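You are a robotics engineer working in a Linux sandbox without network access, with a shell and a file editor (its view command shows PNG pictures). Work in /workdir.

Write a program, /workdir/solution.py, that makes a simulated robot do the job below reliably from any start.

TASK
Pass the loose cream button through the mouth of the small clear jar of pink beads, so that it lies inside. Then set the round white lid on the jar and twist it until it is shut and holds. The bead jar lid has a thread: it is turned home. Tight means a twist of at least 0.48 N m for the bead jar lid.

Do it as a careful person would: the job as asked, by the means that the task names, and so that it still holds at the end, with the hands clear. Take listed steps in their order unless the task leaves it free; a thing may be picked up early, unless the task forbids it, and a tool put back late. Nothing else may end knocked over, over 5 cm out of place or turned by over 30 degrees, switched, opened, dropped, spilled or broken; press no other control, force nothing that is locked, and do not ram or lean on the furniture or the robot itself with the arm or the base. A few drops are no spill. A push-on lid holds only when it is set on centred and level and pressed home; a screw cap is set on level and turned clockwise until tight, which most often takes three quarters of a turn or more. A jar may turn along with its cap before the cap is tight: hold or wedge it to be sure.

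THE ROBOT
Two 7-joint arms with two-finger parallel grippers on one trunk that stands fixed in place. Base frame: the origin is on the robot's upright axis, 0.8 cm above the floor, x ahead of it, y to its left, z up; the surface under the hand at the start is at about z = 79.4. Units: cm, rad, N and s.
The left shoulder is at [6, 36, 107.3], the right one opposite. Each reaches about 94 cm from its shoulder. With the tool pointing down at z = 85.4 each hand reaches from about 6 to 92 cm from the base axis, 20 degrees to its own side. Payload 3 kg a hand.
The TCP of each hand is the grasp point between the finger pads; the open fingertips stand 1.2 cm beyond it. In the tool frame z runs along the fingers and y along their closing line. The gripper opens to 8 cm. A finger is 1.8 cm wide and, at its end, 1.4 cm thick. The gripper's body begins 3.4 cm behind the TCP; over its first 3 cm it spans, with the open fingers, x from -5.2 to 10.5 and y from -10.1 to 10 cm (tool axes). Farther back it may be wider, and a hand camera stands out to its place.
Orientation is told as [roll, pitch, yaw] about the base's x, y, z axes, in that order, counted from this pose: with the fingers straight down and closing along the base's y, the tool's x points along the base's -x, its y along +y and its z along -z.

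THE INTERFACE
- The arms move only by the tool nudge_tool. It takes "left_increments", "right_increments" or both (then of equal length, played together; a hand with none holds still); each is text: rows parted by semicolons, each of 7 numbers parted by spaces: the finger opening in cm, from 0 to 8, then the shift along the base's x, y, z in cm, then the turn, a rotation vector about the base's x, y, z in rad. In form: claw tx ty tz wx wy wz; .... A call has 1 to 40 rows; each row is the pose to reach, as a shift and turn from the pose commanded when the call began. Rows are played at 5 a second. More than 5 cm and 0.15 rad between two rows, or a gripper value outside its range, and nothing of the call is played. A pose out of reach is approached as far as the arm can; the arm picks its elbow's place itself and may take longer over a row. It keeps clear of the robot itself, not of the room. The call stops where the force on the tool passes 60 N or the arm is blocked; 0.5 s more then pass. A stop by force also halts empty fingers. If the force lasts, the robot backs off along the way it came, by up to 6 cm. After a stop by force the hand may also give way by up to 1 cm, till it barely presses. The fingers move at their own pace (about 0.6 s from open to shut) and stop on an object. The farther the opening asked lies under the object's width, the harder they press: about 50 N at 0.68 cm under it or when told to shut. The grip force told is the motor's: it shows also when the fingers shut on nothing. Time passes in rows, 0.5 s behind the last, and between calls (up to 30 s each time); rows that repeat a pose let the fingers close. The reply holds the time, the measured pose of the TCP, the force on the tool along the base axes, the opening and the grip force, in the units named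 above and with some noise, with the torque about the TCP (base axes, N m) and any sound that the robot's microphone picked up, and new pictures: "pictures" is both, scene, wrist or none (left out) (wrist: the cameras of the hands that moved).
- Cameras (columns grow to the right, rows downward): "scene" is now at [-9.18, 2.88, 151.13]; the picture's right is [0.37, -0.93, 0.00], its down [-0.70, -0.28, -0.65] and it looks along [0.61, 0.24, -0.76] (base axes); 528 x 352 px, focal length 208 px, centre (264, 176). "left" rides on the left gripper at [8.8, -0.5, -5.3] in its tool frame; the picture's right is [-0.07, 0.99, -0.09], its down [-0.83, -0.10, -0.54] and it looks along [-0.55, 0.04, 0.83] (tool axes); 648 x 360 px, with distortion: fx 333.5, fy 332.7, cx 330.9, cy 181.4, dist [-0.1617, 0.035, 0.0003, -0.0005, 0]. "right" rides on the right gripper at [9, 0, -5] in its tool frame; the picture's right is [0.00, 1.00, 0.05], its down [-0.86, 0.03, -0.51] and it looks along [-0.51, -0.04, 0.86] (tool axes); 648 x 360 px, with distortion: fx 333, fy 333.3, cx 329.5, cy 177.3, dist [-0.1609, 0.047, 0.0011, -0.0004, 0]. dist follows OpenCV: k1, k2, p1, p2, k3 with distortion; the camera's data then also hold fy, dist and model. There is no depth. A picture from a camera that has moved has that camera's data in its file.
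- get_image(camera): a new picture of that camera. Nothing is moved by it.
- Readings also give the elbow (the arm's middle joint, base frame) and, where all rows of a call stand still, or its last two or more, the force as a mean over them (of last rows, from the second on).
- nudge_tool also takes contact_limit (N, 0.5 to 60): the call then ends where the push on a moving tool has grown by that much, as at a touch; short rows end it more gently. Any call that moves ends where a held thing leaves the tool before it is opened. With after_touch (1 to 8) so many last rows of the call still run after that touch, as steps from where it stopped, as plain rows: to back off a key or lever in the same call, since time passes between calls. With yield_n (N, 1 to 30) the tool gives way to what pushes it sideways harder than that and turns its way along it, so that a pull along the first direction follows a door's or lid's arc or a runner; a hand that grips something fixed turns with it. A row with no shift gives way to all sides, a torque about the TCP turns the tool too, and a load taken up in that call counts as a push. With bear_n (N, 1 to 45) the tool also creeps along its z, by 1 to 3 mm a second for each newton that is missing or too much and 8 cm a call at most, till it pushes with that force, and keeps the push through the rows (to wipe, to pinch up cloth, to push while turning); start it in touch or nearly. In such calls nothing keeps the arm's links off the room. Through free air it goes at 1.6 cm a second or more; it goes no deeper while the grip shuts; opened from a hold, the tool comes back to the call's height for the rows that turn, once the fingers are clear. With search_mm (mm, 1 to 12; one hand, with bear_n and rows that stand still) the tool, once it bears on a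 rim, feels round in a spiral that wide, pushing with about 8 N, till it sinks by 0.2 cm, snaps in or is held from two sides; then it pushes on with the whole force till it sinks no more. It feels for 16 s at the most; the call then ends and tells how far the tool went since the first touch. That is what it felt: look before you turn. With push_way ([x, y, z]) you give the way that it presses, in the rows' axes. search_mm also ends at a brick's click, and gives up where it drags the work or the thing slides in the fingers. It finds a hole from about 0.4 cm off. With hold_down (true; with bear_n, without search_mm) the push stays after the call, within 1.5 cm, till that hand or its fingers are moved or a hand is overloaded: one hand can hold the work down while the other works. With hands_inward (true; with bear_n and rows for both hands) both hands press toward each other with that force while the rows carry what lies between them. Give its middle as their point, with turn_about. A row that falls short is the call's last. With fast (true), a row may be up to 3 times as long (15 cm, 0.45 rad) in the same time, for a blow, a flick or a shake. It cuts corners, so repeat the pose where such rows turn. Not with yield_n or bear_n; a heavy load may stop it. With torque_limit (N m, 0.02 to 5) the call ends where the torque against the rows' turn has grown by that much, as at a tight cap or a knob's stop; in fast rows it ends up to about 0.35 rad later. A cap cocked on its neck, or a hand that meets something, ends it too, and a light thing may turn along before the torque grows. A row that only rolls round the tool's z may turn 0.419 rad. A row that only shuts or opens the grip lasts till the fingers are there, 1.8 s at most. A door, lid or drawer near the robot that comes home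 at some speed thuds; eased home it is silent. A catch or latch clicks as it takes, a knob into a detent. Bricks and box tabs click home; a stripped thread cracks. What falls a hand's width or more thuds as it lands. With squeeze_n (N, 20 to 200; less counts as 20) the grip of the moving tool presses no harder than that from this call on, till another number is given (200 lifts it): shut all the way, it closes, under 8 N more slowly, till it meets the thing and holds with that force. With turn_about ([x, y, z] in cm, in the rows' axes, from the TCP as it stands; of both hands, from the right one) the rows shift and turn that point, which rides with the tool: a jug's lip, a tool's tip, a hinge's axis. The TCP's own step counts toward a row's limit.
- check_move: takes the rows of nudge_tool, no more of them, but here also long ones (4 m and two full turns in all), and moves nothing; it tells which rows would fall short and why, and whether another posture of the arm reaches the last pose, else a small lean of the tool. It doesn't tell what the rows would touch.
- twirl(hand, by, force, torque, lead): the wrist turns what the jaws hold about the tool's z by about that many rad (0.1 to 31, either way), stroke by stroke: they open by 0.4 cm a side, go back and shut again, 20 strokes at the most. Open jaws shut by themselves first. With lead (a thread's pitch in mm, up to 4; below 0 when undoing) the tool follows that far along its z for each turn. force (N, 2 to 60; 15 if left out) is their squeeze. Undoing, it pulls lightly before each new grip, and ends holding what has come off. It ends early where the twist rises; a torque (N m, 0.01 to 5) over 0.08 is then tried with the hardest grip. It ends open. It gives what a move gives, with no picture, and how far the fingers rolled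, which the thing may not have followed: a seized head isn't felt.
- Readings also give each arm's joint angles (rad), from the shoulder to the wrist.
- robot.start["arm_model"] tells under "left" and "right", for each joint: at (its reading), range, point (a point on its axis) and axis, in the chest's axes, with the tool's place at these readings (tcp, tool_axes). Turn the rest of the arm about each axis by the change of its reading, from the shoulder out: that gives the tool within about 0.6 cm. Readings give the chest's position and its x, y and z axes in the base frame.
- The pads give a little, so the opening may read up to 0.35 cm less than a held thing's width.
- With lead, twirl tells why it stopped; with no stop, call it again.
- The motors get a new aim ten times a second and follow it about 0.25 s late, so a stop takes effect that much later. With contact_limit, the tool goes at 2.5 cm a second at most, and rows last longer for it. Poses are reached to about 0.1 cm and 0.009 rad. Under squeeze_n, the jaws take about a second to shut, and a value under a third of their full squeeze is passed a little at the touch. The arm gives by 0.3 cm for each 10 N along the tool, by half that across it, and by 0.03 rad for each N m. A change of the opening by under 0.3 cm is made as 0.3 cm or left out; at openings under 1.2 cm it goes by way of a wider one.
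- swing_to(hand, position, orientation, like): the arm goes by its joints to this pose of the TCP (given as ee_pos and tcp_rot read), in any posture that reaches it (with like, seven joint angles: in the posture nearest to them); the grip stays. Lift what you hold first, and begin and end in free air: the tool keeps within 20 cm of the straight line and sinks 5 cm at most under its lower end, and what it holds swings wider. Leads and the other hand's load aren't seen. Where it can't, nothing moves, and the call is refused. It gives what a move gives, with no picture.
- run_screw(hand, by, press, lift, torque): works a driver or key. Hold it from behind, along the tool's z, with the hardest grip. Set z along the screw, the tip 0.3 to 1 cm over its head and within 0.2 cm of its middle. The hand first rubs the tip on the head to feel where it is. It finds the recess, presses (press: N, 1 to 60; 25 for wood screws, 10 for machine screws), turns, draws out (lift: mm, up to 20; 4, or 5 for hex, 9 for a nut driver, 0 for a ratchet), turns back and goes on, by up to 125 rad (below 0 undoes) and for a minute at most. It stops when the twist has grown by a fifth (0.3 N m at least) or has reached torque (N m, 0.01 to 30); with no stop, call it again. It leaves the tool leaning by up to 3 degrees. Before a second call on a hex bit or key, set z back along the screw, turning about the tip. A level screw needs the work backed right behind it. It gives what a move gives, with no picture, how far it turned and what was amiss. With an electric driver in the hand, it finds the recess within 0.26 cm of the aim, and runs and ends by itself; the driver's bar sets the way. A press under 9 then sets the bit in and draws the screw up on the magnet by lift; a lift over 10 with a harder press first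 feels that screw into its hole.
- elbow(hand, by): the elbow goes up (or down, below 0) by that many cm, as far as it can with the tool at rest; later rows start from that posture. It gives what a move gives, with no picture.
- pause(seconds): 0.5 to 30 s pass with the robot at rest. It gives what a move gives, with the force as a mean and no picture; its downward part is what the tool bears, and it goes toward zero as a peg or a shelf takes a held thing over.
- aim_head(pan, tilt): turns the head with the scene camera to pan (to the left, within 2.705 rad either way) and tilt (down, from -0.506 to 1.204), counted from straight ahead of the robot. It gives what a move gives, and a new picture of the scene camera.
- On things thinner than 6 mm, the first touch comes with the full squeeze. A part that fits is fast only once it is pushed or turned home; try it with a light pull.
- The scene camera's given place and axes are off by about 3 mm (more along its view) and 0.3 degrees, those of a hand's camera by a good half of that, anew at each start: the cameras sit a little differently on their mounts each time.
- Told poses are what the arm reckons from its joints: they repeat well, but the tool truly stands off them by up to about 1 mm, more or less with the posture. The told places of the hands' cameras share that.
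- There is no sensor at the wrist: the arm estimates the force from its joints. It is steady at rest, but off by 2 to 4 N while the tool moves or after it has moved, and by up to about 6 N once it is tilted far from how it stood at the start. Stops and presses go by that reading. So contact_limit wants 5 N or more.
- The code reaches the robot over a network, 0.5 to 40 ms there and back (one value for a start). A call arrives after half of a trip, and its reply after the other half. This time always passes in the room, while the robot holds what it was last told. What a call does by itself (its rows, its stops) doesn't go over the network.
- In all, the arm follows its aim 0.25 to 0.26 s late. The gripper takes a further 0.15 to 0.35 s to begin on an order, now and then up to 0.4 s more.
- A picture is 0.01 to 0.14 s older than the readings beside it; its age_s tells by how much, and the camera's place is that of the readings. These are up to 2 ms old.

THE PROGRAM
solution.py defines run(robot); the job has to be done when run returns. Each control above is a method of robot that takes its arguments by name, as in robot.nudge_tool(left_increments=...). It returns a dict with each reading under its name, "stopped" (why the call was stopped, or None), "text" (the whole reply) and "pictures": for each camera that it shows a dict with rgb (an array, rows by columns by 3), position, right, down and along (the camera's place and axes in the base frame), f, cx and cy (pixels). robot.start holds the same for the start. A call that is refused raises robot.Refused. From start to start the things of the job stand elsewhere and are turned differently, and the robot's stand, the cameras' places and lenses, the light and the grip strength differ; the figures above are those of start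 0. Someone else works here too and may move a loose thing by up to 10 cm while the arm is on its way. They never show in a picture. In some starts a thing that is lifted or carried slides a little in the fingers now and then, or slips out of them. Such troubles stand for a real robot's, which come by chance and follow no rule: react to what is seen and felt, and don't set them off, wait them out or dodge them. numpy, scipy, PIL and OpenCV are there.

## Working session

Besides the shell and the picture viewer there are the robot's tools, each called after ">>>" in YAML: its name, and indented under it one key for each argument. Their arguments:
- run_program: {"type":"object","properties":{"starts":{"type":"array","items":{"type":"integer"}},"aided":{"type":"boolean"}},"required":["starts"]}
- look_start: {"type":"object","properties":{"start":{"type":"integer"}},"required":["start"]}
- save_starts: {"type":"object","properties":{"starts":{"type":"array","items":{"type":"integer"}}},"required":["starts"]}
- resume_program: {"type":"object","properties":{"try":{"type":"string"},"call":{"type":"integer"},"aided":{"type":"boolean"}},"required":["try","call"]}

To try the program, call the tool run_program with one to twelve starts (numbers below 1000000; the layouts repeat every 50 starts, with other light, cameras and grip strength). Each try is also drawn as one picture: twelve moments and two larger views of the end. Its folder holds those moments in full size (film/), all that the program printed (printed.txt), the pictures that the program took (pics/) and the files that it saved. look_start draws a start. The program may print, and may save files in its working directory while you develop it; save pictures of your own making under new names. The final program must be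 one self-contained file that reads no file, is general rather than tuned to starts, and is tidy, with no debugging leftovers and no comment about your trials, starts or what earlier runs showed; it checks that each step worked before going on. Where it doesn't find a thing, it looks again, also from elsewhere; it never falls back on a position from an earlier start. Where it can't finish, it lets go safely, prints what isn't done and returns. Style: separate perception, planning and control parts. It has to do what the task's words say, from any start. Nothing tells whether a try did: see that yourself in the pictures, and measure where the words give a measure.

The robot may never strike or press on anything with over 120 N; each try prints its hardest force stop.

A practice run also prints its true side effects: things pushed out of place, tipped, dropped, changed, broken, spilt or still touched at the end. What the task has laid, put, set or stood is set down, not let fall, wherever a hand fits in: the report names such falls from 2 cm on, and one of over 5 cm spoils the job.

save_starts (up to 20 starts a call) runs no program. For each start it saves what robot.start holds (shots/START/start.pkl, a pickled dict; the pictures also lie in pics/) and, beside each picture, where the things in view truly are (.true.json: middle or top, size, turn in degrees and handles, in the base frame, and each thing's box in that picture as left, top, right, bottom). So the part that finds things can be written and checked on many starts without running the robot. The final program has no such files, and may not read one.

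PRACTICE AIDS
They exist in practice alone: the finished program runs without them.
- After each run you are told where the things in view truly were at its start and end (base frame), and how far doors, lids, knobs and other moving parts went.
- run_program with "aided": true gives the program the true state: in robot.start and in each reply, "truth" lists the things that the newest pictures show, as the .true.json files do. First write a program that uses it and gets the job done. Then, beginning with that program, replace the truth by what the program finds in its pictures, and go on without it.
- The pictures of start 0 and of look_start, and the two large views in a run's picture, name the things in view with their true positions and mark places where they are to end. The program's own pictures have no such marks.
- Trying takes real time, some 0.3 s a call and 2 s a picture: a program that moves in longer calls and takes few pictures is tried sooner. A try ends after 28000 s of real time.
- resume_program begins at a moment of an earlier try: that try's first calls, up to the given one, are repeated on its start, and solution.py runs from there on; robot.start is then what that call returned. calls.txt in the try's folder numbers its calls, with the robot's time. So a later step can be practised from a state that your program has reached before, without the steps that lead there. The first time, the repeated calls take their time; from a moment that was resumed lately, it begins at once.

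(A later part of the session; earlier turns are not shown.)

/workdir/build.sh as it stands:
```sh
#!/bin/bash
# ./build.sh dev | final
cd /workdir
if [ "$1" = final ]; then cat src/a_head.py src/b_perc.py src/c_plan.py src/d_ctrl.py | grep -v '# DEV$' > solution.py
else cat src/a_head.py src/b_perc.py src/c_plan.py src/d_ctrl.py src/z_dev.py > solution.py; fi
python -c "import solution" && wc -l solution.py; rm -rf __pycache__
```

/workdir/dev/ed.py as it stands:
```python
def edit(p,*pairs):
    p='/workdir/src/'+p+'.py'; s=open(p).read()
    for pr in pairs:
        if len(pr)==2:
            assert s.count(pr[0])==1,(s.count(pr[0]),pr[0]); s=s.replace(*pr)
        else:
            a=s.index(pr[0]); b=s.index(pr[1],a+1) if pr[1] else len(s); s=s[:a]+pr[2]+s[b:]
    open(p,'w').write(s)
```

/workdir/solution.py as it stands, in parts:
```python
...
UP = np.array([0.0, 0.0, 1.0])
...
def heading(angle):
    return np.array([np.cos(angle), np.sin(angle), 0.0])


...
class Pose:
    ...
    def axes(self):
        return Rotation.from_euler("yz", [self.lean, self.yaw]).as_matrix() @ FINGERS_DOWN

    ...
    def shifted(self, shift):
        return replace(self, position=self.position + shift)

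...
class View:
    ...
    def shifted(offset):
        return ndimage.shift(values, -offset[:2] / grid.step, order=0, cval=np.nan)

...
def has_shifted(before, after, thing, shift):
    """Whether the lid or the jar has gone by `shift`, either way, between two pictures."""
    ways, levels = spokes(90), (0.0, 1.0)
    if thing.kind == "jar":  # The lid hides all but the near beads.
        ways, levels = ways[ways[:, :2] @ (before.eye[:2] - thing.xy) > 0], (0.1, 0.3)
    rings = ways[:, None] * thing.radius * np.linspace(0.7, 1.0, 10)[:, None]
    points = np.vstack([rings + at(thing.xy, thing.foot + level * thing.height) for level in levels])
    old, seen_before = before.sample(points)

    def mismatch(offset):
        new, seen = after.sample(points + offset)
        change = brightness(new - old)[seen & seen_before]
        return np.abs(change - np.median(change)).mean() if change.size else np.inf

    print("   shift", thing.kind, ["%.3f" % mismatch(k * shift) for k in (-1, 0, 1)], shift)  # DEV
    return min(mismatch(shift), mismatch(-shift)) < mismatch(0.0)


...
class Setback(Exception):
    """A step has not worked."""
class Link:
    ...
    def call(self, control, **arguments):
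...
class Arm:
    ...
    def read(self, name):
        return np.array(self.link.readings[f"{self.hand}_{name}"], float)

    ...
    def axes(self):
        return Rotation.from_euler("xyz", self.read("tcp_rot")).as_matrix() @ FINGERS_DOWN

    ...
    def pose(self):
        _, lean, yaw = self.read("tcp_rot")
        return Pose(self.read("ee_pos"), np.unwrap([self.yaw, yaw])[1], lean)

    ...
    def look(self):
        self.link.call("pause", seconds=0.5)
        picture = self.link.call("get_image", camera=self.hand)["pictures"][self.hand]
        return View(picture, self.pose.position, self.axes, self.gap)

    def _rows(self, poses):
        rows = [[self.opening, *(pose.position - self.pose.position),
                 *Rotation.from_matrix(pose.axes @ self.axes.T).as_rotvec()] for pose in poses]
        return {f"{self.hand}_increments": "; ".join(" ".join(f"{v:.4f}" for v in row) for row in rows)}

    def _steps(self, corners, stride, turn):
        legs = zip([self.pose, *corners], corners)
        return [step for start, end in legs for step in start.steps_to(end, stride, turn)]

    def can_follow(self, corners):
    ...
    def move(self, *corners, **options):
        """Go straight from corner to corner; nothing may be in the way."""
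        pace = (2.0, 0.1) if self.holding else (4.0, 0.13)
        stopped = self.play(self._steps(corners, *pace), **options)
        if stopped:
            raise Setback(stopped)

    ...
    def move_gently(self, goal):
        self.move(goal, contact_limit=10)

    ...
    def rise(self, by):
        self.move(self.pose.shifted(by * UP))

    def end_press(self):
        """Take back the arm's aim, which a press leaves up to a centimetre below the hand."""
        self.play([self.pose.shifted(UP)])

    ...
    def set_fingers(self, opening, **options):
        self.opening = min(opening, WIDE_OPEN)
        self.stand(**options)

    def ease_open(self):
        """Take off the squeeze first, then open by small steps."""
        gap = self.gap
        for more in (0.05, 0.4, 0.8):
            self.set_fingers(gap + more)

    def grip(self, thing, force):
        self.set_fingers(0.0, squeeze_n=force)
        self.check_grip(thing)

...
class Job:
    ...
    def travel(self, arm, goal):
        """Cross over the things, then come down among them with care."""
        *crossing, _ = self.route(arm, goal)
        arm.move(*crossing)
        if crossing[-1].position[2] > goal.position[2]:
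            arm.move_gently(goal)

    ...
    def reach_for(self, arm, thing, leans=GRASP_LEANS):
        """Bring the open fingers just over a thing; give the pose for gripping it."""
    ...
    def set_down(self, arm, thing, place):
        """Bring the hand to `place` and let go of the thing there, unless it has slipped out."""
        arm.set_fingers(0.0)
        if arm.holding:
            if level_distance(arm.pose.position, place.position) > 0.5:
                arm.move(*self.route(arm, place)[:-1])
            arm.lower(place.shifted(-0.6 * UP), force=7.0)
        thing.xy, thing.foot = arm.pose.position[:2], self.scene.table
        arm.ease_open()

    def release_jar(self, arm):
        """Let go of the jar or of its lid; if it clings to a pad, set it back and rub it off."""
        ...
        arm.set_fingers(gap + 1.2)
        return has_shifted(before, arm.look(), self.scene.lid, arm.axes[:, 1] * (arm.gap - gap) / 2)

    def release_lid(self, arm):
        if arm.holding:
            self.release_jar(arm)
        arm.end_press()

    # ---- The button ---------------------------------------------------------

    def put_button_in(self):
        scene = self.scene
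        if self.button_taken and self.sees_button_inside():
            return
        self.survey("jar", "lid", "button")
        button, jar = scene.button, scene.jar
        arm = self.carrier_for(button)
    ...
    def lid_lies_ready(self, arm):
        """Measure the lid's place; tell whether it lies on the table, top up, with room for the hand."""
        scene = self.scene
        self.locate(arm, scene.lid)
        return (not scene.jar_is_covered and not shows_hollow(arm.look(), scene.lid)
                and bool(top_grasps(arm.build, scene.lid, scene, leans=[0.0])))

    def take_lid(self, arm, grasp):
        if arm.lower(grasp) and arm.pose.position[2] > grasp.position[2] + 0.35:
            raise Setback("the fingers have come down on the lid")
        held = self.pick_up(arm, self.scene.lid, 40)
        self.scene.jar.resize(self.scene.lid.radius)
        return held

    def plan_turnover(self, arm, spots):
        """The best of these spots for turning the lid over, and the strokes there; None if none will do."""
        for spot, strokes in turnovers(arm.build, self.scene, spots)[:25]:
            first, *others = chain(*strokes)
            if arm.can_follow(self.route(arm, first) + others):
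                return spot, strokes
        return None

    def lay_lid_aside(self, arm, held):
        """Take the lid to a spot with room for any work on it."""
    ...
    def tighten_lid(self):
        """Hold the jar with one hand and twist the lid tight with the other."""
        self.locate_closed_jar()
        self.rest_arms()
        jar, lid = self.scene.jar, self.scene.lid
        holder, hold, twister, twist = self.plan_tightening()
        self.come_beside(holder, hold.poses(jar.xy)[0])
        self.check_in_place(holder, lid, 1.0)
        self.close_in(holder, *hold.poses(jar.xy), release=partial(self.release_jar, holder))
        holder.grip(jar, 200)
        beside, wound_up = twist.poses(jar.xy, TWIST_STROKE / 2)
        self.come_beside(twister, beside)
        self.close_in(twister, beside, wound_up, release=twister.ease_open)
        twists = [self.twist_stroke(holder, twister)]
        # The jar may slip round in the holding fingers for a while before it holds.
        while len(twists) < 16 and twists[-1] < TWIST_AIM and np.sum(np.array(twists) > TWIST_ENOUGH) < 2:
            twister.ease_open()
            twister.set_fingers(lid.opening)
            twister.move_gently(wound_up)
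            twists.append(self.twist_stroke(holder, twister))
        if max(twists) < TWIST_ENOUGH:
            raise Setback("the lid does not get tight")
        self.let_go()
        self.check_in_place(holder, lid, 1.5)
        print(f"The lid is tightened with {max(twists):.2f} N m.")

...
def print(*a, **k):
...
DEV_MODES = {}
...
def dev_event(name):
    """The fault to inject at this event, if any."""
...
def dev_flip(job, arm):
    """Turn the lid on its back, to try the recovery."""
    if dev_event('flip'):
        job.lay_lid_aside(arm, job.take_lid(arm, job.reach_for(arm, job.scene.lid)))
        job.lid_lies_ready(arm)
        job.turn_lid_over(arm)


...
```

>>> resume_program:
  try: "035_start135"
  call: 438
  aided: true

```text
start 135: the program ran to its end; ended at 634 s after 18 calls; force stops 0; side effects: bead jar/cap on the floor; picture: runs/043_start135/film.png
truly, at the start (base frame, cm): button middle [62.4, 28.1, 69.9], turned -103.0 degrees; bead jar top [48.9, 8.4, 70.1], turned 104.0 degrees; bead jar middle [48.9, 8.4, 72.7], turned 104.0 degrees; tumbler middle [55.6, 44.7, 74.2], turned 113.0 degrees; bead jar lid middle [63.2, -4.9, 70.2], turned -66.0 degrees; garden stamp case middle [74.2, 43.7, 70.2], turned -84.0 degrees; garden stamp case spine middle [73.4, 50.8, 70.0], turned to 90.0 degrees (shut 0.0, open 90.0); round greeting stamp middle [79.0, -32.5, 70.4], turned 95.0 degrees; stamp positioner lid middle [78.7, -33.9, 70.8], turned to -0.0 degrees (shut 0.0, open 174.0); stamp positioner middle [79.5, -33.9, 70.2], turned -85.0 degrees; month stamp case spine middle [89.3, -0.2, 70.9], turned to -0.0 degrees (shut 0.0, open 90.0); garden stamp case sleeve middle [72.6, 57.7, 69.9], turned to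 -0.0 degrees (shut 0.0, open 5.0); garden stamp case lid middle [72.6, 58.1, 70.1], turned to 90.0 degrees (shut 0.0, open 90.0); grid paper pad middle [81.3, 7.7, 70.1], turned -85.0 degrees; sailboat stamp middle [87.9, 5.9, 71.2], turned 54.0 degrees; season stamp sheet middle [92.9, 4.7, 71.3], turned 54.0 degrees
truly, at the end (base frame, cm): button middle [49.2, 8.4, 72.7], turned -131.0 degrees; bead jar top [48.9, 8.4, 70.1], turned 104.0 degrees; bead jar middle [48.9, 8.4, 72.7], turned 104.0 degrees; red ink pad lid middle [73.8, -50.0, 71.1], turned to -0.0 degrees (shut 0.0, open 118.0); red ink pad middle [73.9, -49.9, 70.3], turned -66.0 degrees; stamp positioner lid middle [78.7, -33.9, 70.8], turned to -0.0 degrees (shut 0.0, open 174.0); round greeting stamp middle [79.0, -32.5, 70.4], turned 95.0 degrees; stamp positioner middle [79.5, -33.9, 70.2], turned -85.0 degrees
truly, parts that move: garden stamp case spine turns from 0 (shut) to 90 (open) degrees: 90 at the start, 90 to 90 on the way, 90 at the end; stamp positioner lid turns from 0 (shut) to 174 (open) degrees: -0 at the start, -0 to -0 on the way, -0 at the end; month stamp case spine turns from 0 (shut) to 90 (open) degrees: -0 at the start, -0 to -0 on the way, -0 at the end; garden stamp case sleeve turns from 0 (shut) to 5 (open) degrees: -0 at the start, -0 to -0 on the way, -0 at the end; garden stamp case lid turns from 0 (shut) to 90 (open) degrees: 90 at the start, 90 to 90 on the way, 90 at the end; month stamp case lid turns from 0 (shut) to 90 (open) degrees: -0 at the start, -0 to -0 on the way, -0 at the end; tea stamp case lid turns from 0 (shut) to 90 (open) degrees: -0 at the start, -0 to -0 on the way, -0 at the end; tea stamp case sleeve turns from 0 (shut) to 5 (open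) degrees: -0 at the start, -0 to -0 on the way, -0 at the end
Setback in setting the lid on the jar: nudge_tool was refused: row 1 steps farther than a row can; nothing moved
Setback in setting the lid on the jar: nudge_tool was refused: row 1 steps farther than a row can; nothing moved
Setback in setting the lid on the jar: nudge_tool was refused: row 1 steps farther than a row can; nothing moved
Setback in setting the lid on the jar: nudge_tool was refused: row 1 steps farther than a row can; nothing moved
Setback in setting the lid on the jar: nudge_tool was refused: row 1 steps farther than a row can; nothing moved
Setback in setting the lid on the jar: nudge_tool was refused: row 1 steps farther than a row can; nothing moved
Setback in setting the lid on the jar: nudge_tool was refused: row 1 steps farther than a row can; nothing moved
Setback in setting the lid on the jar: nudge_tool was refused: row 1 steps farther than a row can; nothing moved
Setback in taking the hands away: nudge_tool was refused: row 1 steps farther than a row can; nothing moved
Setback in taking the hands away: nudge_tool was refused: row 1 steps farther than a row can; nothing moved
Setback in taking the hands away: nudge_tool was refused: row 1 steps farther than a row can; nothing moved
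Setback in taking the hands away: nudge_tool was refused: row 1 steps farther than a row can; nothing moved
Setback in taking the hands away: nudge_tool was refused: row 1 steps farther than a row can; nothing moved
Setback in taking the hands away: nudge_tool was refused: row 1 steps farther than a row can; nothing moved
Setback in taking the hands away: nudge_tool was refused: row 1 steps farther than a row can; nothing moved
Setback in taking the hands away: nudge_tool was refused: row 1 steps farther than a row can; nothing moved
Not done: setting the lid on the jar, turning the lid home, tightening the lid
```

```bash
cd /workdir && cut -c1-420 runs/043_start135/log.txt; tail -22 runs/043_start135/calls.txt
```

```text
419 604.2 s nudge_tool
420 604.2 s check_move
421 604.2 s check_move
422 606.6 s nudge_tool
423 607.6 s pause
424 607.6 s get_image
425 608.6 s pause
426 608.6 s get_image
427 610.9 s nudge_tool
428 613.1 s nudge_tool
429 614.6 s nudge_tool
430 616.1 s nudge_tool
431 620.4 s nudge_tool
432 624.5 s nudge_tool
433 625.6 s nudge_tool
434 629.1 s nudge_tool
435 630.6 s nudge_tool
436 631.7 s nudge_tool
437 632.8 s nudge_tool
438 634.3 s nudge_tool
439 634.3 s get_image
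440 634.3 s get_imagecut: runs/043_start135/log.txt: No such file or directory
```

View /workdir/runs/043_start135/film.png

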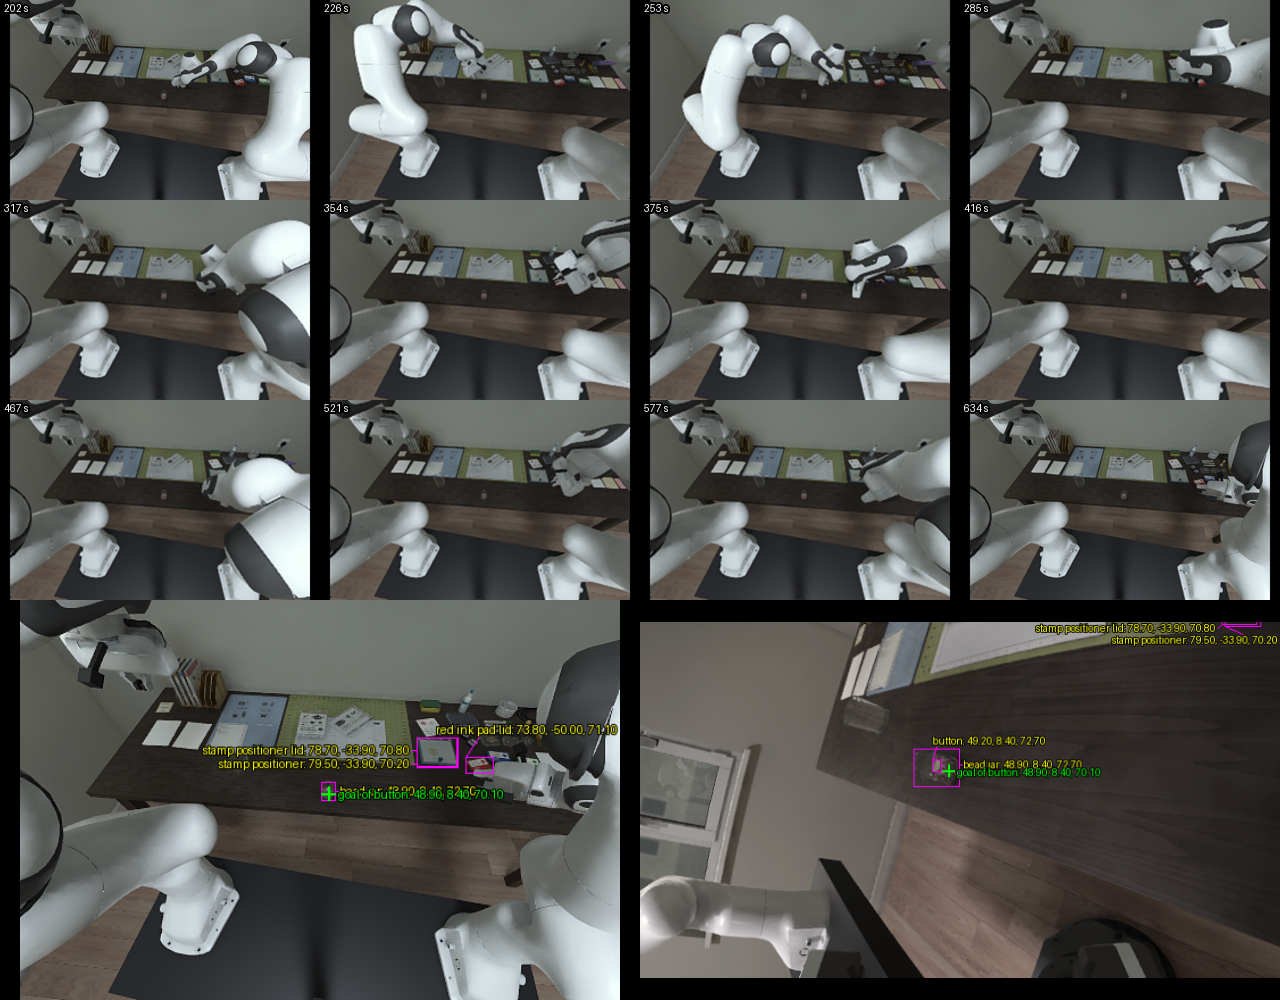

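```bash
cd /workdir && python - <<'EOF'
exec(open('/workdir/dev/ed.py').read())
edit('d_ctrl',('    def _rows(self, poses):','    def _steps(','''    def _rows(self, poses):
        """Rows that lead through the poses, after levelling the hand if it has been left askew."""
        askew, *changes = ([*(pose.position - self.pose.position),
                            *Rotation.from_matrix(pose.axes @ self.axes.T).as_rotvec()] for pose in (self.pose, *poses))
        levelling = np.linspace(np.zeros(6), askew, int(np.linalg.norm(askew) / 0.06) + 1)[1:]
        rows = (" ".join(f"{value:.4f}" for value in (self.opening, *change)) for change in (*levelling, *changes))
        return {f"{self.hand}_increments": "; ".join(rows)}

'''))
edit('z_dev',('''    if dev_event('flip'):
''','''    if dev_event('stand'):
        lid = job.scene.lid
        job.lay_lid_aside(arm, job.take_lid(arm, job.reach_for(arm, lid)))
        job.lid_lies_ready(arm)
        grasp, *aloft, release = job.plan_turnover(arm, [lid.xy])[1][0]
        job.travel(arm, aloft[0]); arm.set_fingers(lid.opening); arm.move_gently(grasp); arm.grip(lid, 25); arm.move(*aloft)
        job.set_down(arm, lid, release); arm.set_fingers(8)
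        arm.rise(12)
        job.link.call('nudge_tool', **{arm.hand + '_increments': '8 0 0 0 0 0.1 0.05; 8 0 0 0 0 0.2 0.1; 8 0 0 0 0 0.3 0.15'})
        raise Setback('injected: lid left standing, hand askew')
    if dev_event('flip'):
'''))
EOF
./build.sh dev && cat >> solution.py <<'EOF'
DEV_MODES.update({None: {('stand', 1): True}})
ATTEMPTS = 10
EOF
```

```text
1659 solution.py
```

>>> run_program:
  starts: [255,258,262]
  aided: true

```text
start 255: the program ran to its end; ended at 508 s after 359 calls; force stops 0; side effects: none; picture: runs/044_start255/film.png
truly, at the start (base frame, cm): button middle [54.4, -5.5, 81.5], turned -23.0 degrees; bead jar top [46.7, -10.3, 81.8], turned -97.0 degrees; bead jar middle [46.7, -10.3, 84.8], turned -97.0 degrees; tumbler middle [57.0, 14.0, 86.1], turned 17.0 degrees; stamp positioner lid middle [68.0, -49.6, 82.6], turned to -0.0 degrees (shut 0.0, open 174.0); round greeting stamp middle [68.5, -48.1, 82.1], turned 85.0 degrees; stamp positioner middle [68.8, -49.7, 81.9], turned -95.0 degrees; bead jar lid middle [50.2, -23.5, 82.0], turned -52.0 degrees; grid paper pad middle [79.3, -3.5, 81.8], turned -95.0 degrees; sailboat stamp middle [86.3, -6.8, 83.1], turned 44.0 degrees; tea stamp case sleeve middle [88.9, 10.9, 83.5], turned to -0.0 degrees (shut 0.0, open 5.0); tea stamp case lid middle [88.9, 10.4, 83.3], turned to -0.0 degrees (shut 0.0, open 90.0); red ink pad lid middle [56.4, -65.7, 82.9], turned to -0.0 degrees (shut 0.0, open 118.0); tea stamp case middle [88.9, 10.8, 82.4], turned -95.0 degrees; gift tag stamp middle [89.8, -3.9, 82.5], turned -136.0 degrees; red ink pad middle [56.5, -65.7, 82.1], turned -51.0 degrees
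truly, at the end (base frame, cm): button middle [46.9, -10.5, 84.6], turned -123.0 degrees; bead jar top [46.9, -10.1, 81.8], turned -109.0 degrees; bead jar middle [46.9, -10.1, 84.8], turned -109.0 degrees; red ink pad lid middle [56.4, -65.7, 82.9], turned to -0.0 degrees (shut 0.0, open 118.0)
truly, parts that move: stamp positioner lid turns from 0 (shut) to 174 (open) degrees: -0 at the start, -0 to -0 on the way, -0 at the end; tea stamp case sleeve turns from 0 (shut) to 5 (open) degrees: -0 at the start, -0 to -0 on the way, -0 at the end; tea stamp case lid turns from 0 (shut) to 90 (open) degrees: -0 at the start, -0 to -0 on the way, -0 at the end; red ink pad lid turns from 0 (shut) to 118 (open) degrees: -0 at the start, -0 to -0 on the way, -0 at the end; blue ink pad lid turns from 0 (shut) to 118 (open) degrees: -0 at the start, -0 to -0 on the way, -0 at the end; garden stamp case spine turns from 0 (shut) to 90 (open) degrees: 90 at the start, 90 to 90 on the way, 90 at the end; month stamp case spine turns from 0 (shut) to 90 (open) degrees: -0 at the start, -0 to -0 on the way, -0 at the end; month stamp case lid turns from 0 (shut) to 90 (open) degrees: -0 at the start, -0 to -0 on the way, -0 at the end
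Setback in putting the button into the jar: the button does not show where the hand expects it
   !! inject stand 1
   !! aside [ 50.25 -33.09  81.41]
Setback in setting the lid on the jar: injected: lid left standing, hand askew
Setback in setting the lid on the jar: the lid is no longer where it was
   !! tip over [ 50.57 -33.13] 1.57 Pose(position=array([ 50.57, -36.33,  85.92]), yaw=-0.012755112200332569, lean=0.0)
The lid is tightened with 0.96 N m.
The job is done.

start 258: the program ran to its end; ended at 545 s after 374 calls; force stops 0; side effects: bead jar/cap on the floor; picture: runs/044_start258/film.png
truly, at the start (base frame, cm): button middle [61.4, 1.5, 80.7], turned 64.0 degrees; bead jar top [42.3, -5.1, 80.9], turned 10.0 degrees; bead jar middle [42.3, -5.1, 84.0], turned 10.0 degrees; bead jar lid middle [58.9, -13.0, 81.1], turned -43.0 degrees; tumbler middle [56.4, 19.5, 85.2], turned 160.0 degrees; round greeting stamp middle [78.9, -37.2, 81.3], turned 96.0 degrees; stamp positioner lid middle [78.7, -38.8, 81.7], turned to -0.0 degrees (shut 0.0, open 174.0); stamp positioner middle [79.5, -38.7, 81.1], turned -84.0 degrees; red ink pad lid middle [76.7, -55.7, 82.1], turned to -0.0 degrees (shut 0.0, open 118.0); red ink pad middle [76.8, -55.7, 81.2], turned -75.0 degrees; black ink cube lid middle [85.0, -52.0, 82.4], turned -109.0 degrees; black ink cube middle [85.0, -52.0, 81.4], turned -109.0 degrees; grid paper pad middle [80.9, 8.6, 80.9], turned -84.0 degrees
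truly, at the end (base frame, cm): button middle [42.4, -4.9, 83.9], turned 121.0 degrees; bead jar top [42.3, -5.1, 80.9], turned 10.0 degrees; bead jar middle [42.3, -5.1, 84.0], turned 10.0 degrees
truly, parts that move: stamp positioner lid turns from 0 (shut) to 174 (open) degrees: -0 at the start, -0 to -0 on the way, -0 at the end; red ink pad lid turns from 0 (shut) to 118 (open) degrees: -0 at the start, -0 to -0 on the way, -0 at the end; month stamp case spine turns from 0 (shut) to 90 (open) degrees: -0 at the start, -0 to -0 on the way, -0 at the end; month stamp case lid turns from 0 (shut) to 90 (open) degrees: -0 at the start, -0 to -0 on the way, -0 at the end; tea stamp case lid turns from 0 (shut) to 90 (open) degrees: -0 at the start, -0 to -0 on the way, -0 at the end; tea stamp case sleeve turns from 0 (shut) to 5 (open) degrees: -0 at the start, -0 to -0 on the way, -0 at the end; garden stamp case spine turns from 0 (shut) to 90 (open) degrees: 90 at the start, 90 to 90 on the way, 90 at the end; garden stamp case sleeve turns from 0 (shut) to 5 (open) degrees: -0 at the start, -0 to -0 on the way, -0 at the end
   !! inject stand 1
   !! aside [ 54.13 -25.31  80.56]
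Setback in setting the lid on the jar: the lid is no longer where it was
Setback in setting the lid on the jar: the lid is nowhere to be seen
   !! 219.3 ['heard: thud']
Setback in setting the lid on the jar: the lid is nowhere to be seen
Setback in setting the lid on the jar: the lid is nowhere to be seen
Setback in setting the lid on the jar: the lid is nowhere to be seen
Setback in setting the lid on the jar: the lid is nowhere to be seen
Setback in setting the lid on the jar: the lid is nowhere to be seen
Setback in setting the lid on the jar: the lid is nowhere to be seen
Setback in setting the lid on the jar: the lid is nowhere to be seen
Setback in setting the lid on the jar: the lid is nowhere to be seen
Not done: setting the lid on the jar, turning the lid home, tightening the lid

start 262: the program ran to its end; ended at 512 s after 362 calls; force stops 0; side effects: none; picture: runs/044_start262/film.png
truly, at the start (base frame, cm): button middle [54.1, 29.2, 73.2], turned -11.0 degrees; bead jar top [49.1, 11.4, 73.4], turned -2.0 degrees; bead jar middle [49.1, 11.4, 76.2], turned -2.0 degrees; bead jar lid middle [56.2, -14.0, 73.6], turned -72.0 degrees; round greeting stamp middle [81.7, -32.0, 73.7], turned 95.0 degrees; stamp positioner lid middle [81.5, -33.5, 74.1], turned to -0.0 degrees (shut 0.0, open 174.0)
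truly, at the end (base frame, cm): button middle [49.4, 11.8, 76.0], turned 60.0 degrees; bead jar top [49.4, 11.5, 73.4], turned -10.0 degrees; bead jar middle [49.4, 11.5, 76.2], turned -10.0 degrees
truly, parts that move: stamp positioner lid turns from 0 (shut) to 174 (open) degrees: -0 at the start, -0 to -0 on the way, -0 at the end; tea stamp case sleeve turns from 0 (shut) to 5 (open) degrees: -0 at the start, -0 to -0 on the way, -0 at the end; tea stamp case lid turns from 0 (shut) to 90 (open) degrees: -0 at the start, -0 to -0 on the way, -0 at the end; tea stamp case spine turns from 0 (shut) to 90 (open) degrees: -0 at the start, -0 to -0 on the way, -0 at the end; month stamp case spine turns from 0 (shut) to 90 (open) degrees: -0 at the start, -0 to -0 on the way, -0 at the end; garden stamp case sleeve turns from 0 (shut) to 5 (open) degrees: -0 at the start, -0 to -0 on the way, -0 at the end; garden stamp case lid turns from 0 (shut) to 90 (open) degrees: 90 at the start, 90 to 90 on the way, 90 at the end; red ink pad lid turns from 0 (shut) to 118 (open) degrees: -0 at the start, -0 to -0 on the way, -0 at the end
Setback in putting the button into the jar: the button does not show where the hand expects it
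   !! inject stand 1
   !! aside [ 52.96 -11.18  73.04]
Setback in setting the lid on the jar: injected: lid left standing, hand askew
Setback in setting the lid on the jar: the lid is no longer where it was
   !! tip over [ 53.46 -11.32] 1.27 Pose(position=array([ 52.52, -14.38,  77.3 ]), yaw=1.3026827349631818, lean=0.0)
The lid is tightened with 0.92 N m.
The job is done.
```

```bash
cd /workdir; cat dev/lg2.py | head -20; python dev/lg2.py 044_start258 128 200 | cut -c1-260
```

```text
import re,sys,numpy as np
np.set_printoptions(precision=2,suppress=True,linewidth=200)
for l in open(f'runs/{sys.argv[1]}/log.txt'):
    p=l.split(None,5)
    if p[2]!='nudge' or not float(sys.argv[2])<=float(p[1])<=float(sys.argv[3]): continue
    ar=re.findall(r'\[([-\d\. e+]*)\]',l)
    row=np.array(ar[0].split(),float); pos=np.array(ar[1].split(),float); rot=np.array(ar[2].split(),float)
    gap=float(re.search(r'\] ([\d\.]+) \[',l).group(1))
    m=re.search(r'\[\[.*?\]\]',l); T=eval(m.group(0)) if m else [0,0,0]
    print(p[0],p[3],row[0].round(1),pos,rot[2],'F',*ar[3].split(),'g',gap,'lid',*T[0],'jar',*T[2], 'T' if 'as much' in l else '')
94 r 7.3 [ 58.94 -13.07  91.39] 0.48 F -1.7 -1.6 0.3 g 7.29 lid 58.9 -13.0 81.1 jar 42.3 -5.1 84.0 
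95 r 7.3 [ 58.86 -12.96  83.74] 0.49 F 0.4 -1.4 0.6 g 7.29 lid 58.9 -13.0 81.1 jar 42.3 -5.1 84.0 
96 r 7.3 [ 58.91 -13.09  83.96] 0.48 F 1.1 -1.4 -0.9 g 7.29 lid 58.9 -13.0 81.1 jar 42.3 -5.1 84.0 
97 r 7.3 [ 58.91 -13.02  83.83] 0.48 F 2.3 -1.4 -0.3 g 7.29 lid 58.9 -13.0 81.1 jar 42.3 -5.1 84.0 
98 r 7.3 [ 58.88 -12.96  82.1 ] 0.48 F 1.7 -0.1 1.2 g 7.29 lid 58.9 -13.0 81.1 jar 42.3 -5.1 84.0 
99 r 0.0 [ 58.87 -12.96  82.09] 0.48 F 1.7 -0.2 1.1 g 5.4 lid 58.9 -13.0 81.2 jar 42.3 -5.1 84.0 
101 r 0.0 [ 58.88 -12.96  82.09] 0.48 F 1.6 -0.2 1.2 g 5.4 lid 58.9 -13.0 81.2 jar 42.3 -5.1 84.0 
102 r 0.0 [ 54.13 -25.31  91.26] 0.22 F 1.1 0.9 -3.1 g 5.4 lid 54.1 -25.3 90.3 jar 42.3 -5.1 84.0 
103 r 0.0 [ 54.14 -25.35  88.29] 0.22 F 1.1 -1.7 -2. g 5.4 lid 54.1 -25.4 87.3 jar 42.3 -5.1 84.0 
104 r 0.0 [ 54.12 -25.31  85.33] 0.22 F 0.6 -2.4 0. g 5.4 lid 54.1 -25.3 84.4 jar 42.3 -5.1 84.0 
105 r 0.0 [ 54.12 -25.31  82.39] 0.21 F 0.7 -1.2 -0.6 g 5.4 lid 54.1 -25.3 81.5 jar 42.3 -5.1 84.0 
106 r 0.0 [ 54.19 -25.33  82.12] 0.21 F -0.1 -2. 0. g 5.4 lid 54.2 -25.3 81.2 jar 42.3 -5.1 84.0 T
107 r 5.4 [ 54.2  -25.34  82.13] 0.21 F -0.1 -2.2 -0.8 g 5.48 lid 54.2 -25.3 81.2 jar 42.3 -5.1 84.0 
108 r 5.8 [ 54.19 -25.34  82.13] 0.21 F 0.2 -2.3 -0.7 g 5.78 lid 54.2 -25.2 81.2 jar 42.3 -5.1 84.0 
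109 r 6.2 [ 54.2  -25.34  82.14] 0.21 F 0.1 -2.1 -0.7 g 6.18 lid 54.1 -25.0 81.2 jar 42.3 -5.1 84.0 
112 r 6.2 [ 55.33 -30.62  91.51] -1.35 F -0.8 -0.7 0.9 g 6.18 lid 55.6 -30.1 90.7 jar 42.3 -5.1 84.0 
115 r 6.2 [ 55.25 -30.68  97.74] -1.35 F 0.1 0.1 -1.9 g 6.18 lid 55.5 -30.2 96.9 jar 42.3 -5.1 84.0 
118 r 6.2 [ 55.34 -30.65 104.78] -1.35 F 0.7 -0.1 -0.7 g 6.18 lid 55.6 -30.1 103.9 jar 42.3 -5.1 84.0 
121 r 6.2 [ 55.34 -30.65 104.74] -1.35 F 0.5 0. -0.7 g 6.18 lid 55.6 -30.1 103.9 jar 42.3 -5.1 84.0 
123 l 8.0 [ 43.86  46.87 109.92] 0.0 F -1.9 1.2 0.4 g 7.94 lid 35.9 -47.7 117.0 jar 42.3 -5.1 84.0 
126 r 8.0 [ 43.14 -36.95 109.46] -0.01 F 1.4 -0.6 -0.7 g 7.99 lid 42.9 -35.7 108.5 jar 42.3 -5.1 84.0 
129 l 8.0 [ 43.77  19.83 109.96] 0.0 F -1.1 0.7 -0.5 g 7.94 lid 42.8 -35.8 108.5 jar 42.3 -5.1 84.0 
132 r 8.0 [ 43.16 -10.2  109.44] 0.0 F 0.8 -0.7 -0.1 g 7.99 lid 42.9 -9.0 108.5 jar 42.3 -5.1 84.0 
135 r 8.0 [ 59.92 -42.82 108.44] 0.0 F -0.6 -1.6 0.9 g 7.99 lid 59.5 -41.6 107.5 jar 42.3 -5.1 84.0 
138 l 8.0 [ 60.74   6.84 108.82] -0.0 F -2.1 1.4 -0.9 g 7.94 lid 59.4 -41.5 107.6 jar 42.3 -5.1 84.0 
141 l 8.0 [ 60.63  34.92 108.87] -0.01 F -0.3 -1.6 -0.2 g 7.94 lid 59.5 -41.6 107.5 jar 42.3 -5.1 84.0 
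144 r 8.0 [ 59.8  -18.99 108.45] -0.0 F 0.6 -0.3 -0.3 g 7.99 lid 59.4 -17.8 107.5 jar 42.3 -5.1 84.0 
```

```bash
cd /workdir && python - <<'EOF'
exec(open('/workdir/dev/ed.py').read())
edit('d_ctrl',('''    def grip(self, thing, force):''','''    def release(self, thing):
        """Let go of a thing; if it clings to a pad, set it back and rub it off."""
        held = self.holding
        self.ease_open()
        for rub in (-0.4 * UP, 0.8 * heading(self.pose.yaw), -0.4 * UP):
            if not (held and self._drags(thing)):
                return
            print("   !! clings")  # DEV
            self.set_fingers(0.0, squeeze_n=20)
            self.ease_open()
            place = self.pose
            self.move(place.shifted(rub))
            self.move(place)

    def _drags(self, thing):
        """Open the fingers further; tell whether the thing goes along with one of them."""
        before, gap = self.look(), self.gap
        self.set_fingers(gap + 1.2)
        return has_shifted(before, self.look(), thing, self.axes[:, 1] * (self.gap - gap) / 2)

    def grip(self, thing, force):'''),
('''        arm.ease_open()

    def release_jar(self, arm):''','''    # ---- The button''','''        arm.release(thing)

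    def release_lid(self, arm):
        arm.release(self.scene.lid)
        arm.end_press()

'''),
('release=partial(self.release_jar, holder)','release=partial(holder.release, lid)'))
edit('b_perc',('"""Whether the lid or the jar has gone by','"""Whether a thing has gone by'))
EOF
./build.sh dev && cat >> solution.py <<'EOF'
DEV_MODES.update({None: {('flip', 1): True}})
ATTEMPTS = 10
EOF
```

```text
1659 solution.py
```

>>> run_program:
  starts: [258,264,271,273]
  aided: true

```text
start 258: the program ran to its end; ended at 550 s after 404 calls; force stops 0; side effects: none; picture: runs/045_start258/film.png
truly, at the start (base frame, cm): button middle [61.4, 1.5, 80.7], turned 64.0 degrees; bead jar top [42.3, -5.1, 80.9], turned 10.0 degrees; bead jar middle [42.3, -5.1, 84.0], turned 10.0 degrees; bead jar lid middle [58.9, -13.0, 81.1], turned -43.0 degrees; tumbler middle [56.4, 19.5, 85.2], turned 160.0 degrees; round greeting stamp middle [78.9, -37.2, 81.3], turned 96.0 degrees; stamp positioner lid middle [78.7, -38.8, 81.7], turned to -0.0 degrees (shut 0.0, open 174.0); stamp positioner middle [79.5, -38.7, 81.1], turned -84.0 degrees; red ink pad lid middle [76.7, -55.7, 82.1], turned to -0.0 degrees (shut 0.0, open 118.0); red ink pad middle [76.8, -55.7, 81.2], turned -75.0 degrees; black ink cube lid middle [85.0, -52.0, 82.4], turned -109.0 degrees; black ink cube middle [85.0, -52.0, 81.4], turned -109.0 degrees; grid paper pad middle [80.9, 8.6, 80.9], turned -84.0 degrees
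truly, at the end (base frame, cm): button middle [42.5, -4.7, 83.9], turned 118.0 degrees; bead jar top [42.0, -4.8, 80.9], turned 10.0 degrees; bead jar middle [42.0, -4.8, 84.0], turned 10.0 degrees
truly, parts that move: stamp positioner lid turns from 0 (shut) to 174 (open) degrees: -0 at the start, -0 to -0 on the way, -0 at the end; red ink pad lid turns from 0 (shut) to 118 (open) degrees: -0 at the start, -0 to -0 on the way, -0 at the end; month stamp case spine turns from 0 (shut) to 90 (open) degrees: -0 at the start, -0 to -0 on the way, -0 at the end; month stamp case lid turns from 0 (shut) to 90 (open) degrees: -0 at the start, -0 to -0 on the way, -0 at the end; tea stamp case lid turns from 0 (shut) to 90 (open) degrees: -0 at the start, -0 to -0 on the way, -0 at the end; tea stamp case sleeve turns from 0 (shut) to 5 (open) degrees: -0 at the start, -0 to -0 on the way, -0 at the end; blue ink pad lid turns from 0 (shut) to 118 (open) degrees: -0 at the start, -0 to -0 on the way, -0 at the end
Setback in putting the button into the jar: the button does not show where the hand expects it
   !! inject flip 1
   !! aside [ 54.12 -25.34  80.55]
   !! turn over [ 54.13 -25.34] -1.27 [-0.52, 1.05, -0.62, 0.91]
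Setback in setting the lid on the jar: the lid is not between the fingers (they are 0.00 cm apart)
   !! turn over [ 55.08 -27.11] -1.57 [-0.52, 1.05, -0.62, 0.91]
Setback in setting the lid on the jar: the lid is not between the fingers (they are 0.00 cm apart)
   !! turn over [ 55.32 -23.64] -1.57 [-0.52, 1.05, -0.62, 0.91]
   !! clings
The lid is tightened with 0.85 N m.
The job is done.

start 264: the program ran to its end; ended at 576 s after 410 calls; force stops 0; side effects: none; picture: runs/045_start264/film.png
truly, at the start (base frame, cm): button middle [56.6, -11.2, 73.6], turned -78.0 degrees; bead jar top [60.9, 17.9, 73.8], turned 46.0 degrees; bead jar middle [60.9, 17.9, 76.5], turned 46.0 degrees; bead jar lid middle [61.8, -20.1, 74.0], turned -99.0 degrees; garden stamp case middle [77.0, 40.7, 73.9], turned -84.0 degrees; stamp positioner lid middle [80.8, -39.3, 74.5], turned to -0.0 degrees (shut 0.0, open 174.0); round greeting stamp middle [81.1, -37.9, 74.1], turned 94.0 degrees; garden stamp case spine middle [76.2, 47.9, 73.7], turned to 90.0 degrees (shut 0.0, open 90.0); stamp positioner middle [81.6, -39.3, 73.9], turned -86.0 degrees; tea stamp case spine middle [89.9, 24.0, 74.7], turned to -0.0 degrees (shut 0.0, open 90.0); tea stamp case sleeve middle [90.4, 17.7, 75.3], turned to -0.0 degrees (shut 0.0, open 5.0); tea stamp case lid middle [90.4, 17.2, 75.1], turned to -0.0 degrees (shut 0.0, open 90.0); tea stamp case middle [90.4, 17.6, 74.3], turned -86.0 degrees; garden stamp case sleeve middle [75.5, 55.1, 73.6], turned to -0.0 degrees (shut 0.0, open 5.0); garden stamp case lid middle [75.5, 55.5, 73.8], turned to 90.0 degrees (shut 0.0, open 90.0); grid paper pad middle [84.0, 3.5, 73.8], turned -86.0 degrees
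truly, at the end (base frame, cm): bead jar top [60.9, 17.8, 73.8], turned 40.0 degrees; bead jar middle [60.9, 17.8, 76.5], turned 40.0 degrees
truly, parts that move: stamp positioner lid turns from 0 (shut) to 174 (open) degrees: -0 at the start, -0 to -0 on the way, -0 at the end; garden stamp case spine turns from 0 (shut) to 90 (open) degrees: 90 at the start, 90 to 90 on the way, 90 at the end; tea stamp case spine turns from 0 (shut) to 90 (open) degrees: -0 at the start, -0 to -0 on the way, -0 at the end; tea stamp case sleeve turns from 0 (shut) to 5 (open) degrees: -0 at the start, -0 to -0 on the way, -0 at the end; tea stamp case lid turns from 0 (shut) to 90 (open) degrees: -0 at the start, -0 to -0 on the way, -0 at the end; garden stamp case sleeve turns from 0 (shut) to 5 (open) degrees: -0 at the start, -0 to -0 on the way, -0 at the end; garden stamp case lid turns from 0 (shut) to 90 (open) degrees: 90 at the start, 90 to 90 on the way, 90 at the end; red ink pad lid turns from 0 (shut) to 118 (open) degrees: -0 at the start, -0 to -0 on the way, -0 at the end
   !! inject flip 1
   !! aside [59.41 -4.48 73.52]
   !! turn over [59.43 -4.39] -1.87 [-0.5, 1.07, -0.58, 0.9]
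Setback in setting the lid on the jar: the lid still lies on its back
   !! aside [ 59.41 -12.48  73.52]
   !! 264.9 ['stopped in row 18 (left hand): the held thing left the tool; the commanded pose is now the measured one']
Setback in setting the lid on the jar: stopped in row 18 (left hand): the held thing left the tool; the commanded pose is now the measured one
   !! turn over [ 59.24 -12.42] 1.27 [-0.52, 1.05, -0.61, 0.9]
   !! clings
   !! clings
   !! clings
The lid is tightened with 0.94 N m.
The job is done.

start 271: the program ran to its end; ended at 562 s after 410 calls; force stops 0; side effects: none; picture: runs/045_start271/film.png
truly, at the start (base frame, cm): bead jar top [50.6, -1.3, 82.8], turned 75.0 degrees; bead jar middle [50.6, -1.3, 86.0], turned 75.0 degrees; tumbler middle [56.3, 43.0, 87.4], turned -27.0 degrees; bead jar lid middle [58.5, -5.1, 83.1], turned -118.0 degrees; garden stamp case middle [81.3, 52.0, 83.0], turned -86.0 degrees; garden stamp case spine middle [80.8, 60.3, 82.8], turned to 90.0 degrees (shut 0.0, open 90.0)
truly, at the end (base frame, cm): button middle [51.0, -0.3, 85.9], turned -13.0 degrees; bead jar top [50.9, -0.9, 82.8], turned 69.0 degrees; bead jar middle [50.9, -0.9, 86.0], turned 69.0 degrees; tumbler middle [56.3, 43.0, 87.4], turned -27.0 degrees
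truly, parts that move: garden stamp case spine turns from 0 (shut) to 90 (open) degrees: 90 at the start, 90 to 90 on the way, 90 at the end; stamp positioner lid turns from 0 (shut) to 174 (open) degrees: -0 at the start, -0 to -0 on the way, -0 at the end; red ink pad lid turns from 0 (shut) to 118 (open) degrees: -0 at the start, -0 to -0 on the way, -0 at the end; month stamp case spine turns from 0 (shut) to 90 (open) degrees: -0 at the start, -0 to -0 on the way, -0 at the end; month stamp case lid turns from 0 (shut) to 90 (open) degrees: -0 at the start, -0 to -0 on the way, -0 at the end
Setback in putting the button into the jar: the button does not show where the hand expects it
   !! inject flip 1
   !! aside [ 51.71 -15.76  82.46]
   !! turn over [ 51.75 -15.68] -0.97 [-0.5, 1.07, -0.6, 0.91]
Setback in setting the lid on the jar: the lid is not between the fingers (they are 0.00 cm apart)
   !! turn over [ 52.54 -16.77] -1.87 [-0.5, 1.07, -0.6, 0.91]
Setback in setting the lid on the jar: the lid is not between the fingers (they are 0.00 cm apart)
   !! turn over [ 53.08 -13.36] -1.87 [-0.5, 1.07, -0.6, 0.91]
   !! clings
   !! clings
The lid is tightened with 0.76 N m.
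The job is done.

start 273: the program ran to its end; ended at 497 s after 338 calls; force stops 0; side effects: none; picture: runs/045_start273/film.png
truly, at the start (base frame, cm): button middle [64.6, 12.4, 70.1], turned -82.0 degrees; bead jar top [58.2, -1.3, 70.3], turned -175.0 degrees; bead jar middle [58.2, -1.3, 72.9], turned -175.0 degrees; bead jar lid middle [60.3, -15.0, 70.4], turned -93.0 degrees; round greeting stamp middle [82.9, -34.3, 70.6], turned 96.0 degrees; stamp positioner lid middle [82.7, -35.7, 70.9], turned to -0.0 degrees (shut 0.0, open 174.0); stamp positioner middle [83.5, -35.7, 70.4], turned -84.0 degrees; red ink pad lid middle [76.2, -51.7, 71.3], turned to -0.0 degrees (shut 0.0, open 118.0); red ink pad middle [76.3, -51.6, 70.5], turned -57.0 degrees
truly, at the end (base frame, cm): button middle [58.1, -1.1, 72.8], turned 18.0 degrees; bead jar top [58.2, -1.2, 70.3], turned -172.0 degrees; bead jar middle [58.2, -1.2, 72.9], turned -172.0 degrees
truly, parts that move: stamp positioner lid turns from 0 (shut) to 174 (open) degrees: -0 at the start, -0 to -0 on the way, -0 at the end; red ink pad lid turns from 0 (shut) to 118 (open) degrees: -0 at the start, -0 to -0 on the way, -0 at the end; month stamp case spine turns from 0 (shut) to 90 (open) degrees: -0 at the start, -0 to -0 on the way, -0 at the end; tea stamp case lid turns from 0 (shut) to 90 (open) degrees: -0 at the start, -0 to -0 on the way, -0 at the end; tea stamp case sleeve turns from 0 (shut) to 5 (open) degrees: -0 at the start, -0 to -0 on the way, -0 at the end; month stamp case sleeve turns from 0 (shut) to 5 (open) degrees: 0 at the start, 0 to 0 on the way, 0 at the end; month stamp case lid turns from 0 (shut) to 90 (open) degrees: -0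 at the start, -0 to -0 on the way, -0 at the end; tea stamp case spine turns from 0 (shut) to 90 (open) degrees: -0 at the start, -0 to -0 on the way, -0 at the end
   !! inject flip 1
   !! aside [ 60.92 -25.23  69.93]
   !! turn over [ 60.98 -25.22] -1.57 [-0.5, 1.07, -0.57, 0.9]
Setback in setting the lid on the jar: the lid is not between the fingers (they are 0.07 cm apart)
   !! turn over [ 61.33 -27.79] -1.57 [-0.5, 1.07, -0.57, 0.9]
   !! clings
   !! clings
The lid is tightened with 0.87 N m.
The job is done.
```

```bash
cd /workdir; for s in 258 264 271 273; do echo == $s; grep -E "shift|clings|ok:|stroke|turn over|aside" runs/045_start$s/dev.txt | cut -c1-90 | grep -B2 -A1 clings; done; grep "'squeeze_n': 20}" runs/045_start264/log.txt | cut -c1-20
```

```text
== 258
   !! turn over [ 55.32 -23.64] -1.57 [-0.52, 1.05, -0.62, 0.91]
   shift lid ['0.044', '0.060', '0.103'] [0.59 0.   0.  ]
   !! clings
   shift lid ['0.076', '0.052', '0.106'] [0.61 0.   0.  ]
== 264
   !! turn over [ 59.24 -12.42] 1.27 [-0.52, 1.05, -0.61, 0.9]
   shift lid ['0.207', '0.096', '0.079'] [-0.57  0.18 -0.  ]
   !! clings
   shift lid ['0.212', '0.092', '0.083'] [-0.57  0.18 -0.  ]
   !! clings
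   shift lid ['0.209', '0.089', '0.082'] [-0.57  0.18 -0.  ]
   !! clings
   shift lid ['0.495', '0.062', '0.426'] [-0.57  0.17  0.  ]
== 271
   !! turn over [ 53.08 -13.36] -1.87 [-0.5, 1.07, -0.6, 0.91]
   shift lid ['0.223', '0.200', '0.186'] [ 0.57 -0.17  0.  ]
   !! clings
   shift lid ['0.110', '0.030', '0.119'] [ 0.58 -0.17  0.  ]
--
   stroke [ 0.06 -0.07 -0.14] [ 0.7  1.  12.4]
   shift lid ['0.361', '0.222', '0.071'] [-0.02  0.6  -0.  ]
   !! clings
   shift lid ['0.250', '0.015', '0.173'] [-0.02  0.6  -0.  ]
== 273
   shift lid ['0.397', '0.072', '0.388'] [ 0.59  0.   -0.  ]
   shift lid ['0.317', '0.202', '0.079'] [-0.13  0.58 -0.  ]
   !! clings
   shift lid ['0.244', '0.024', '0.201'] [-0.13  0.6  -0.  ]
--
   stroke [ 0.08  0.12 -0.17] [ 2.1  2.9 10.8]
   shift lid ['0.413', '0.265', '0.104'] [0.02 0.59 0.  ]
   !! clings
   shift lid ['0.251', '0.023', '0.239'] [0.02 0.61 0.  ]
53 80.3 nudge l 3 [0
211 304.6 nudge l 3 
222 316.0 nudge l 3 
233 327.6 nudge l 3 
```

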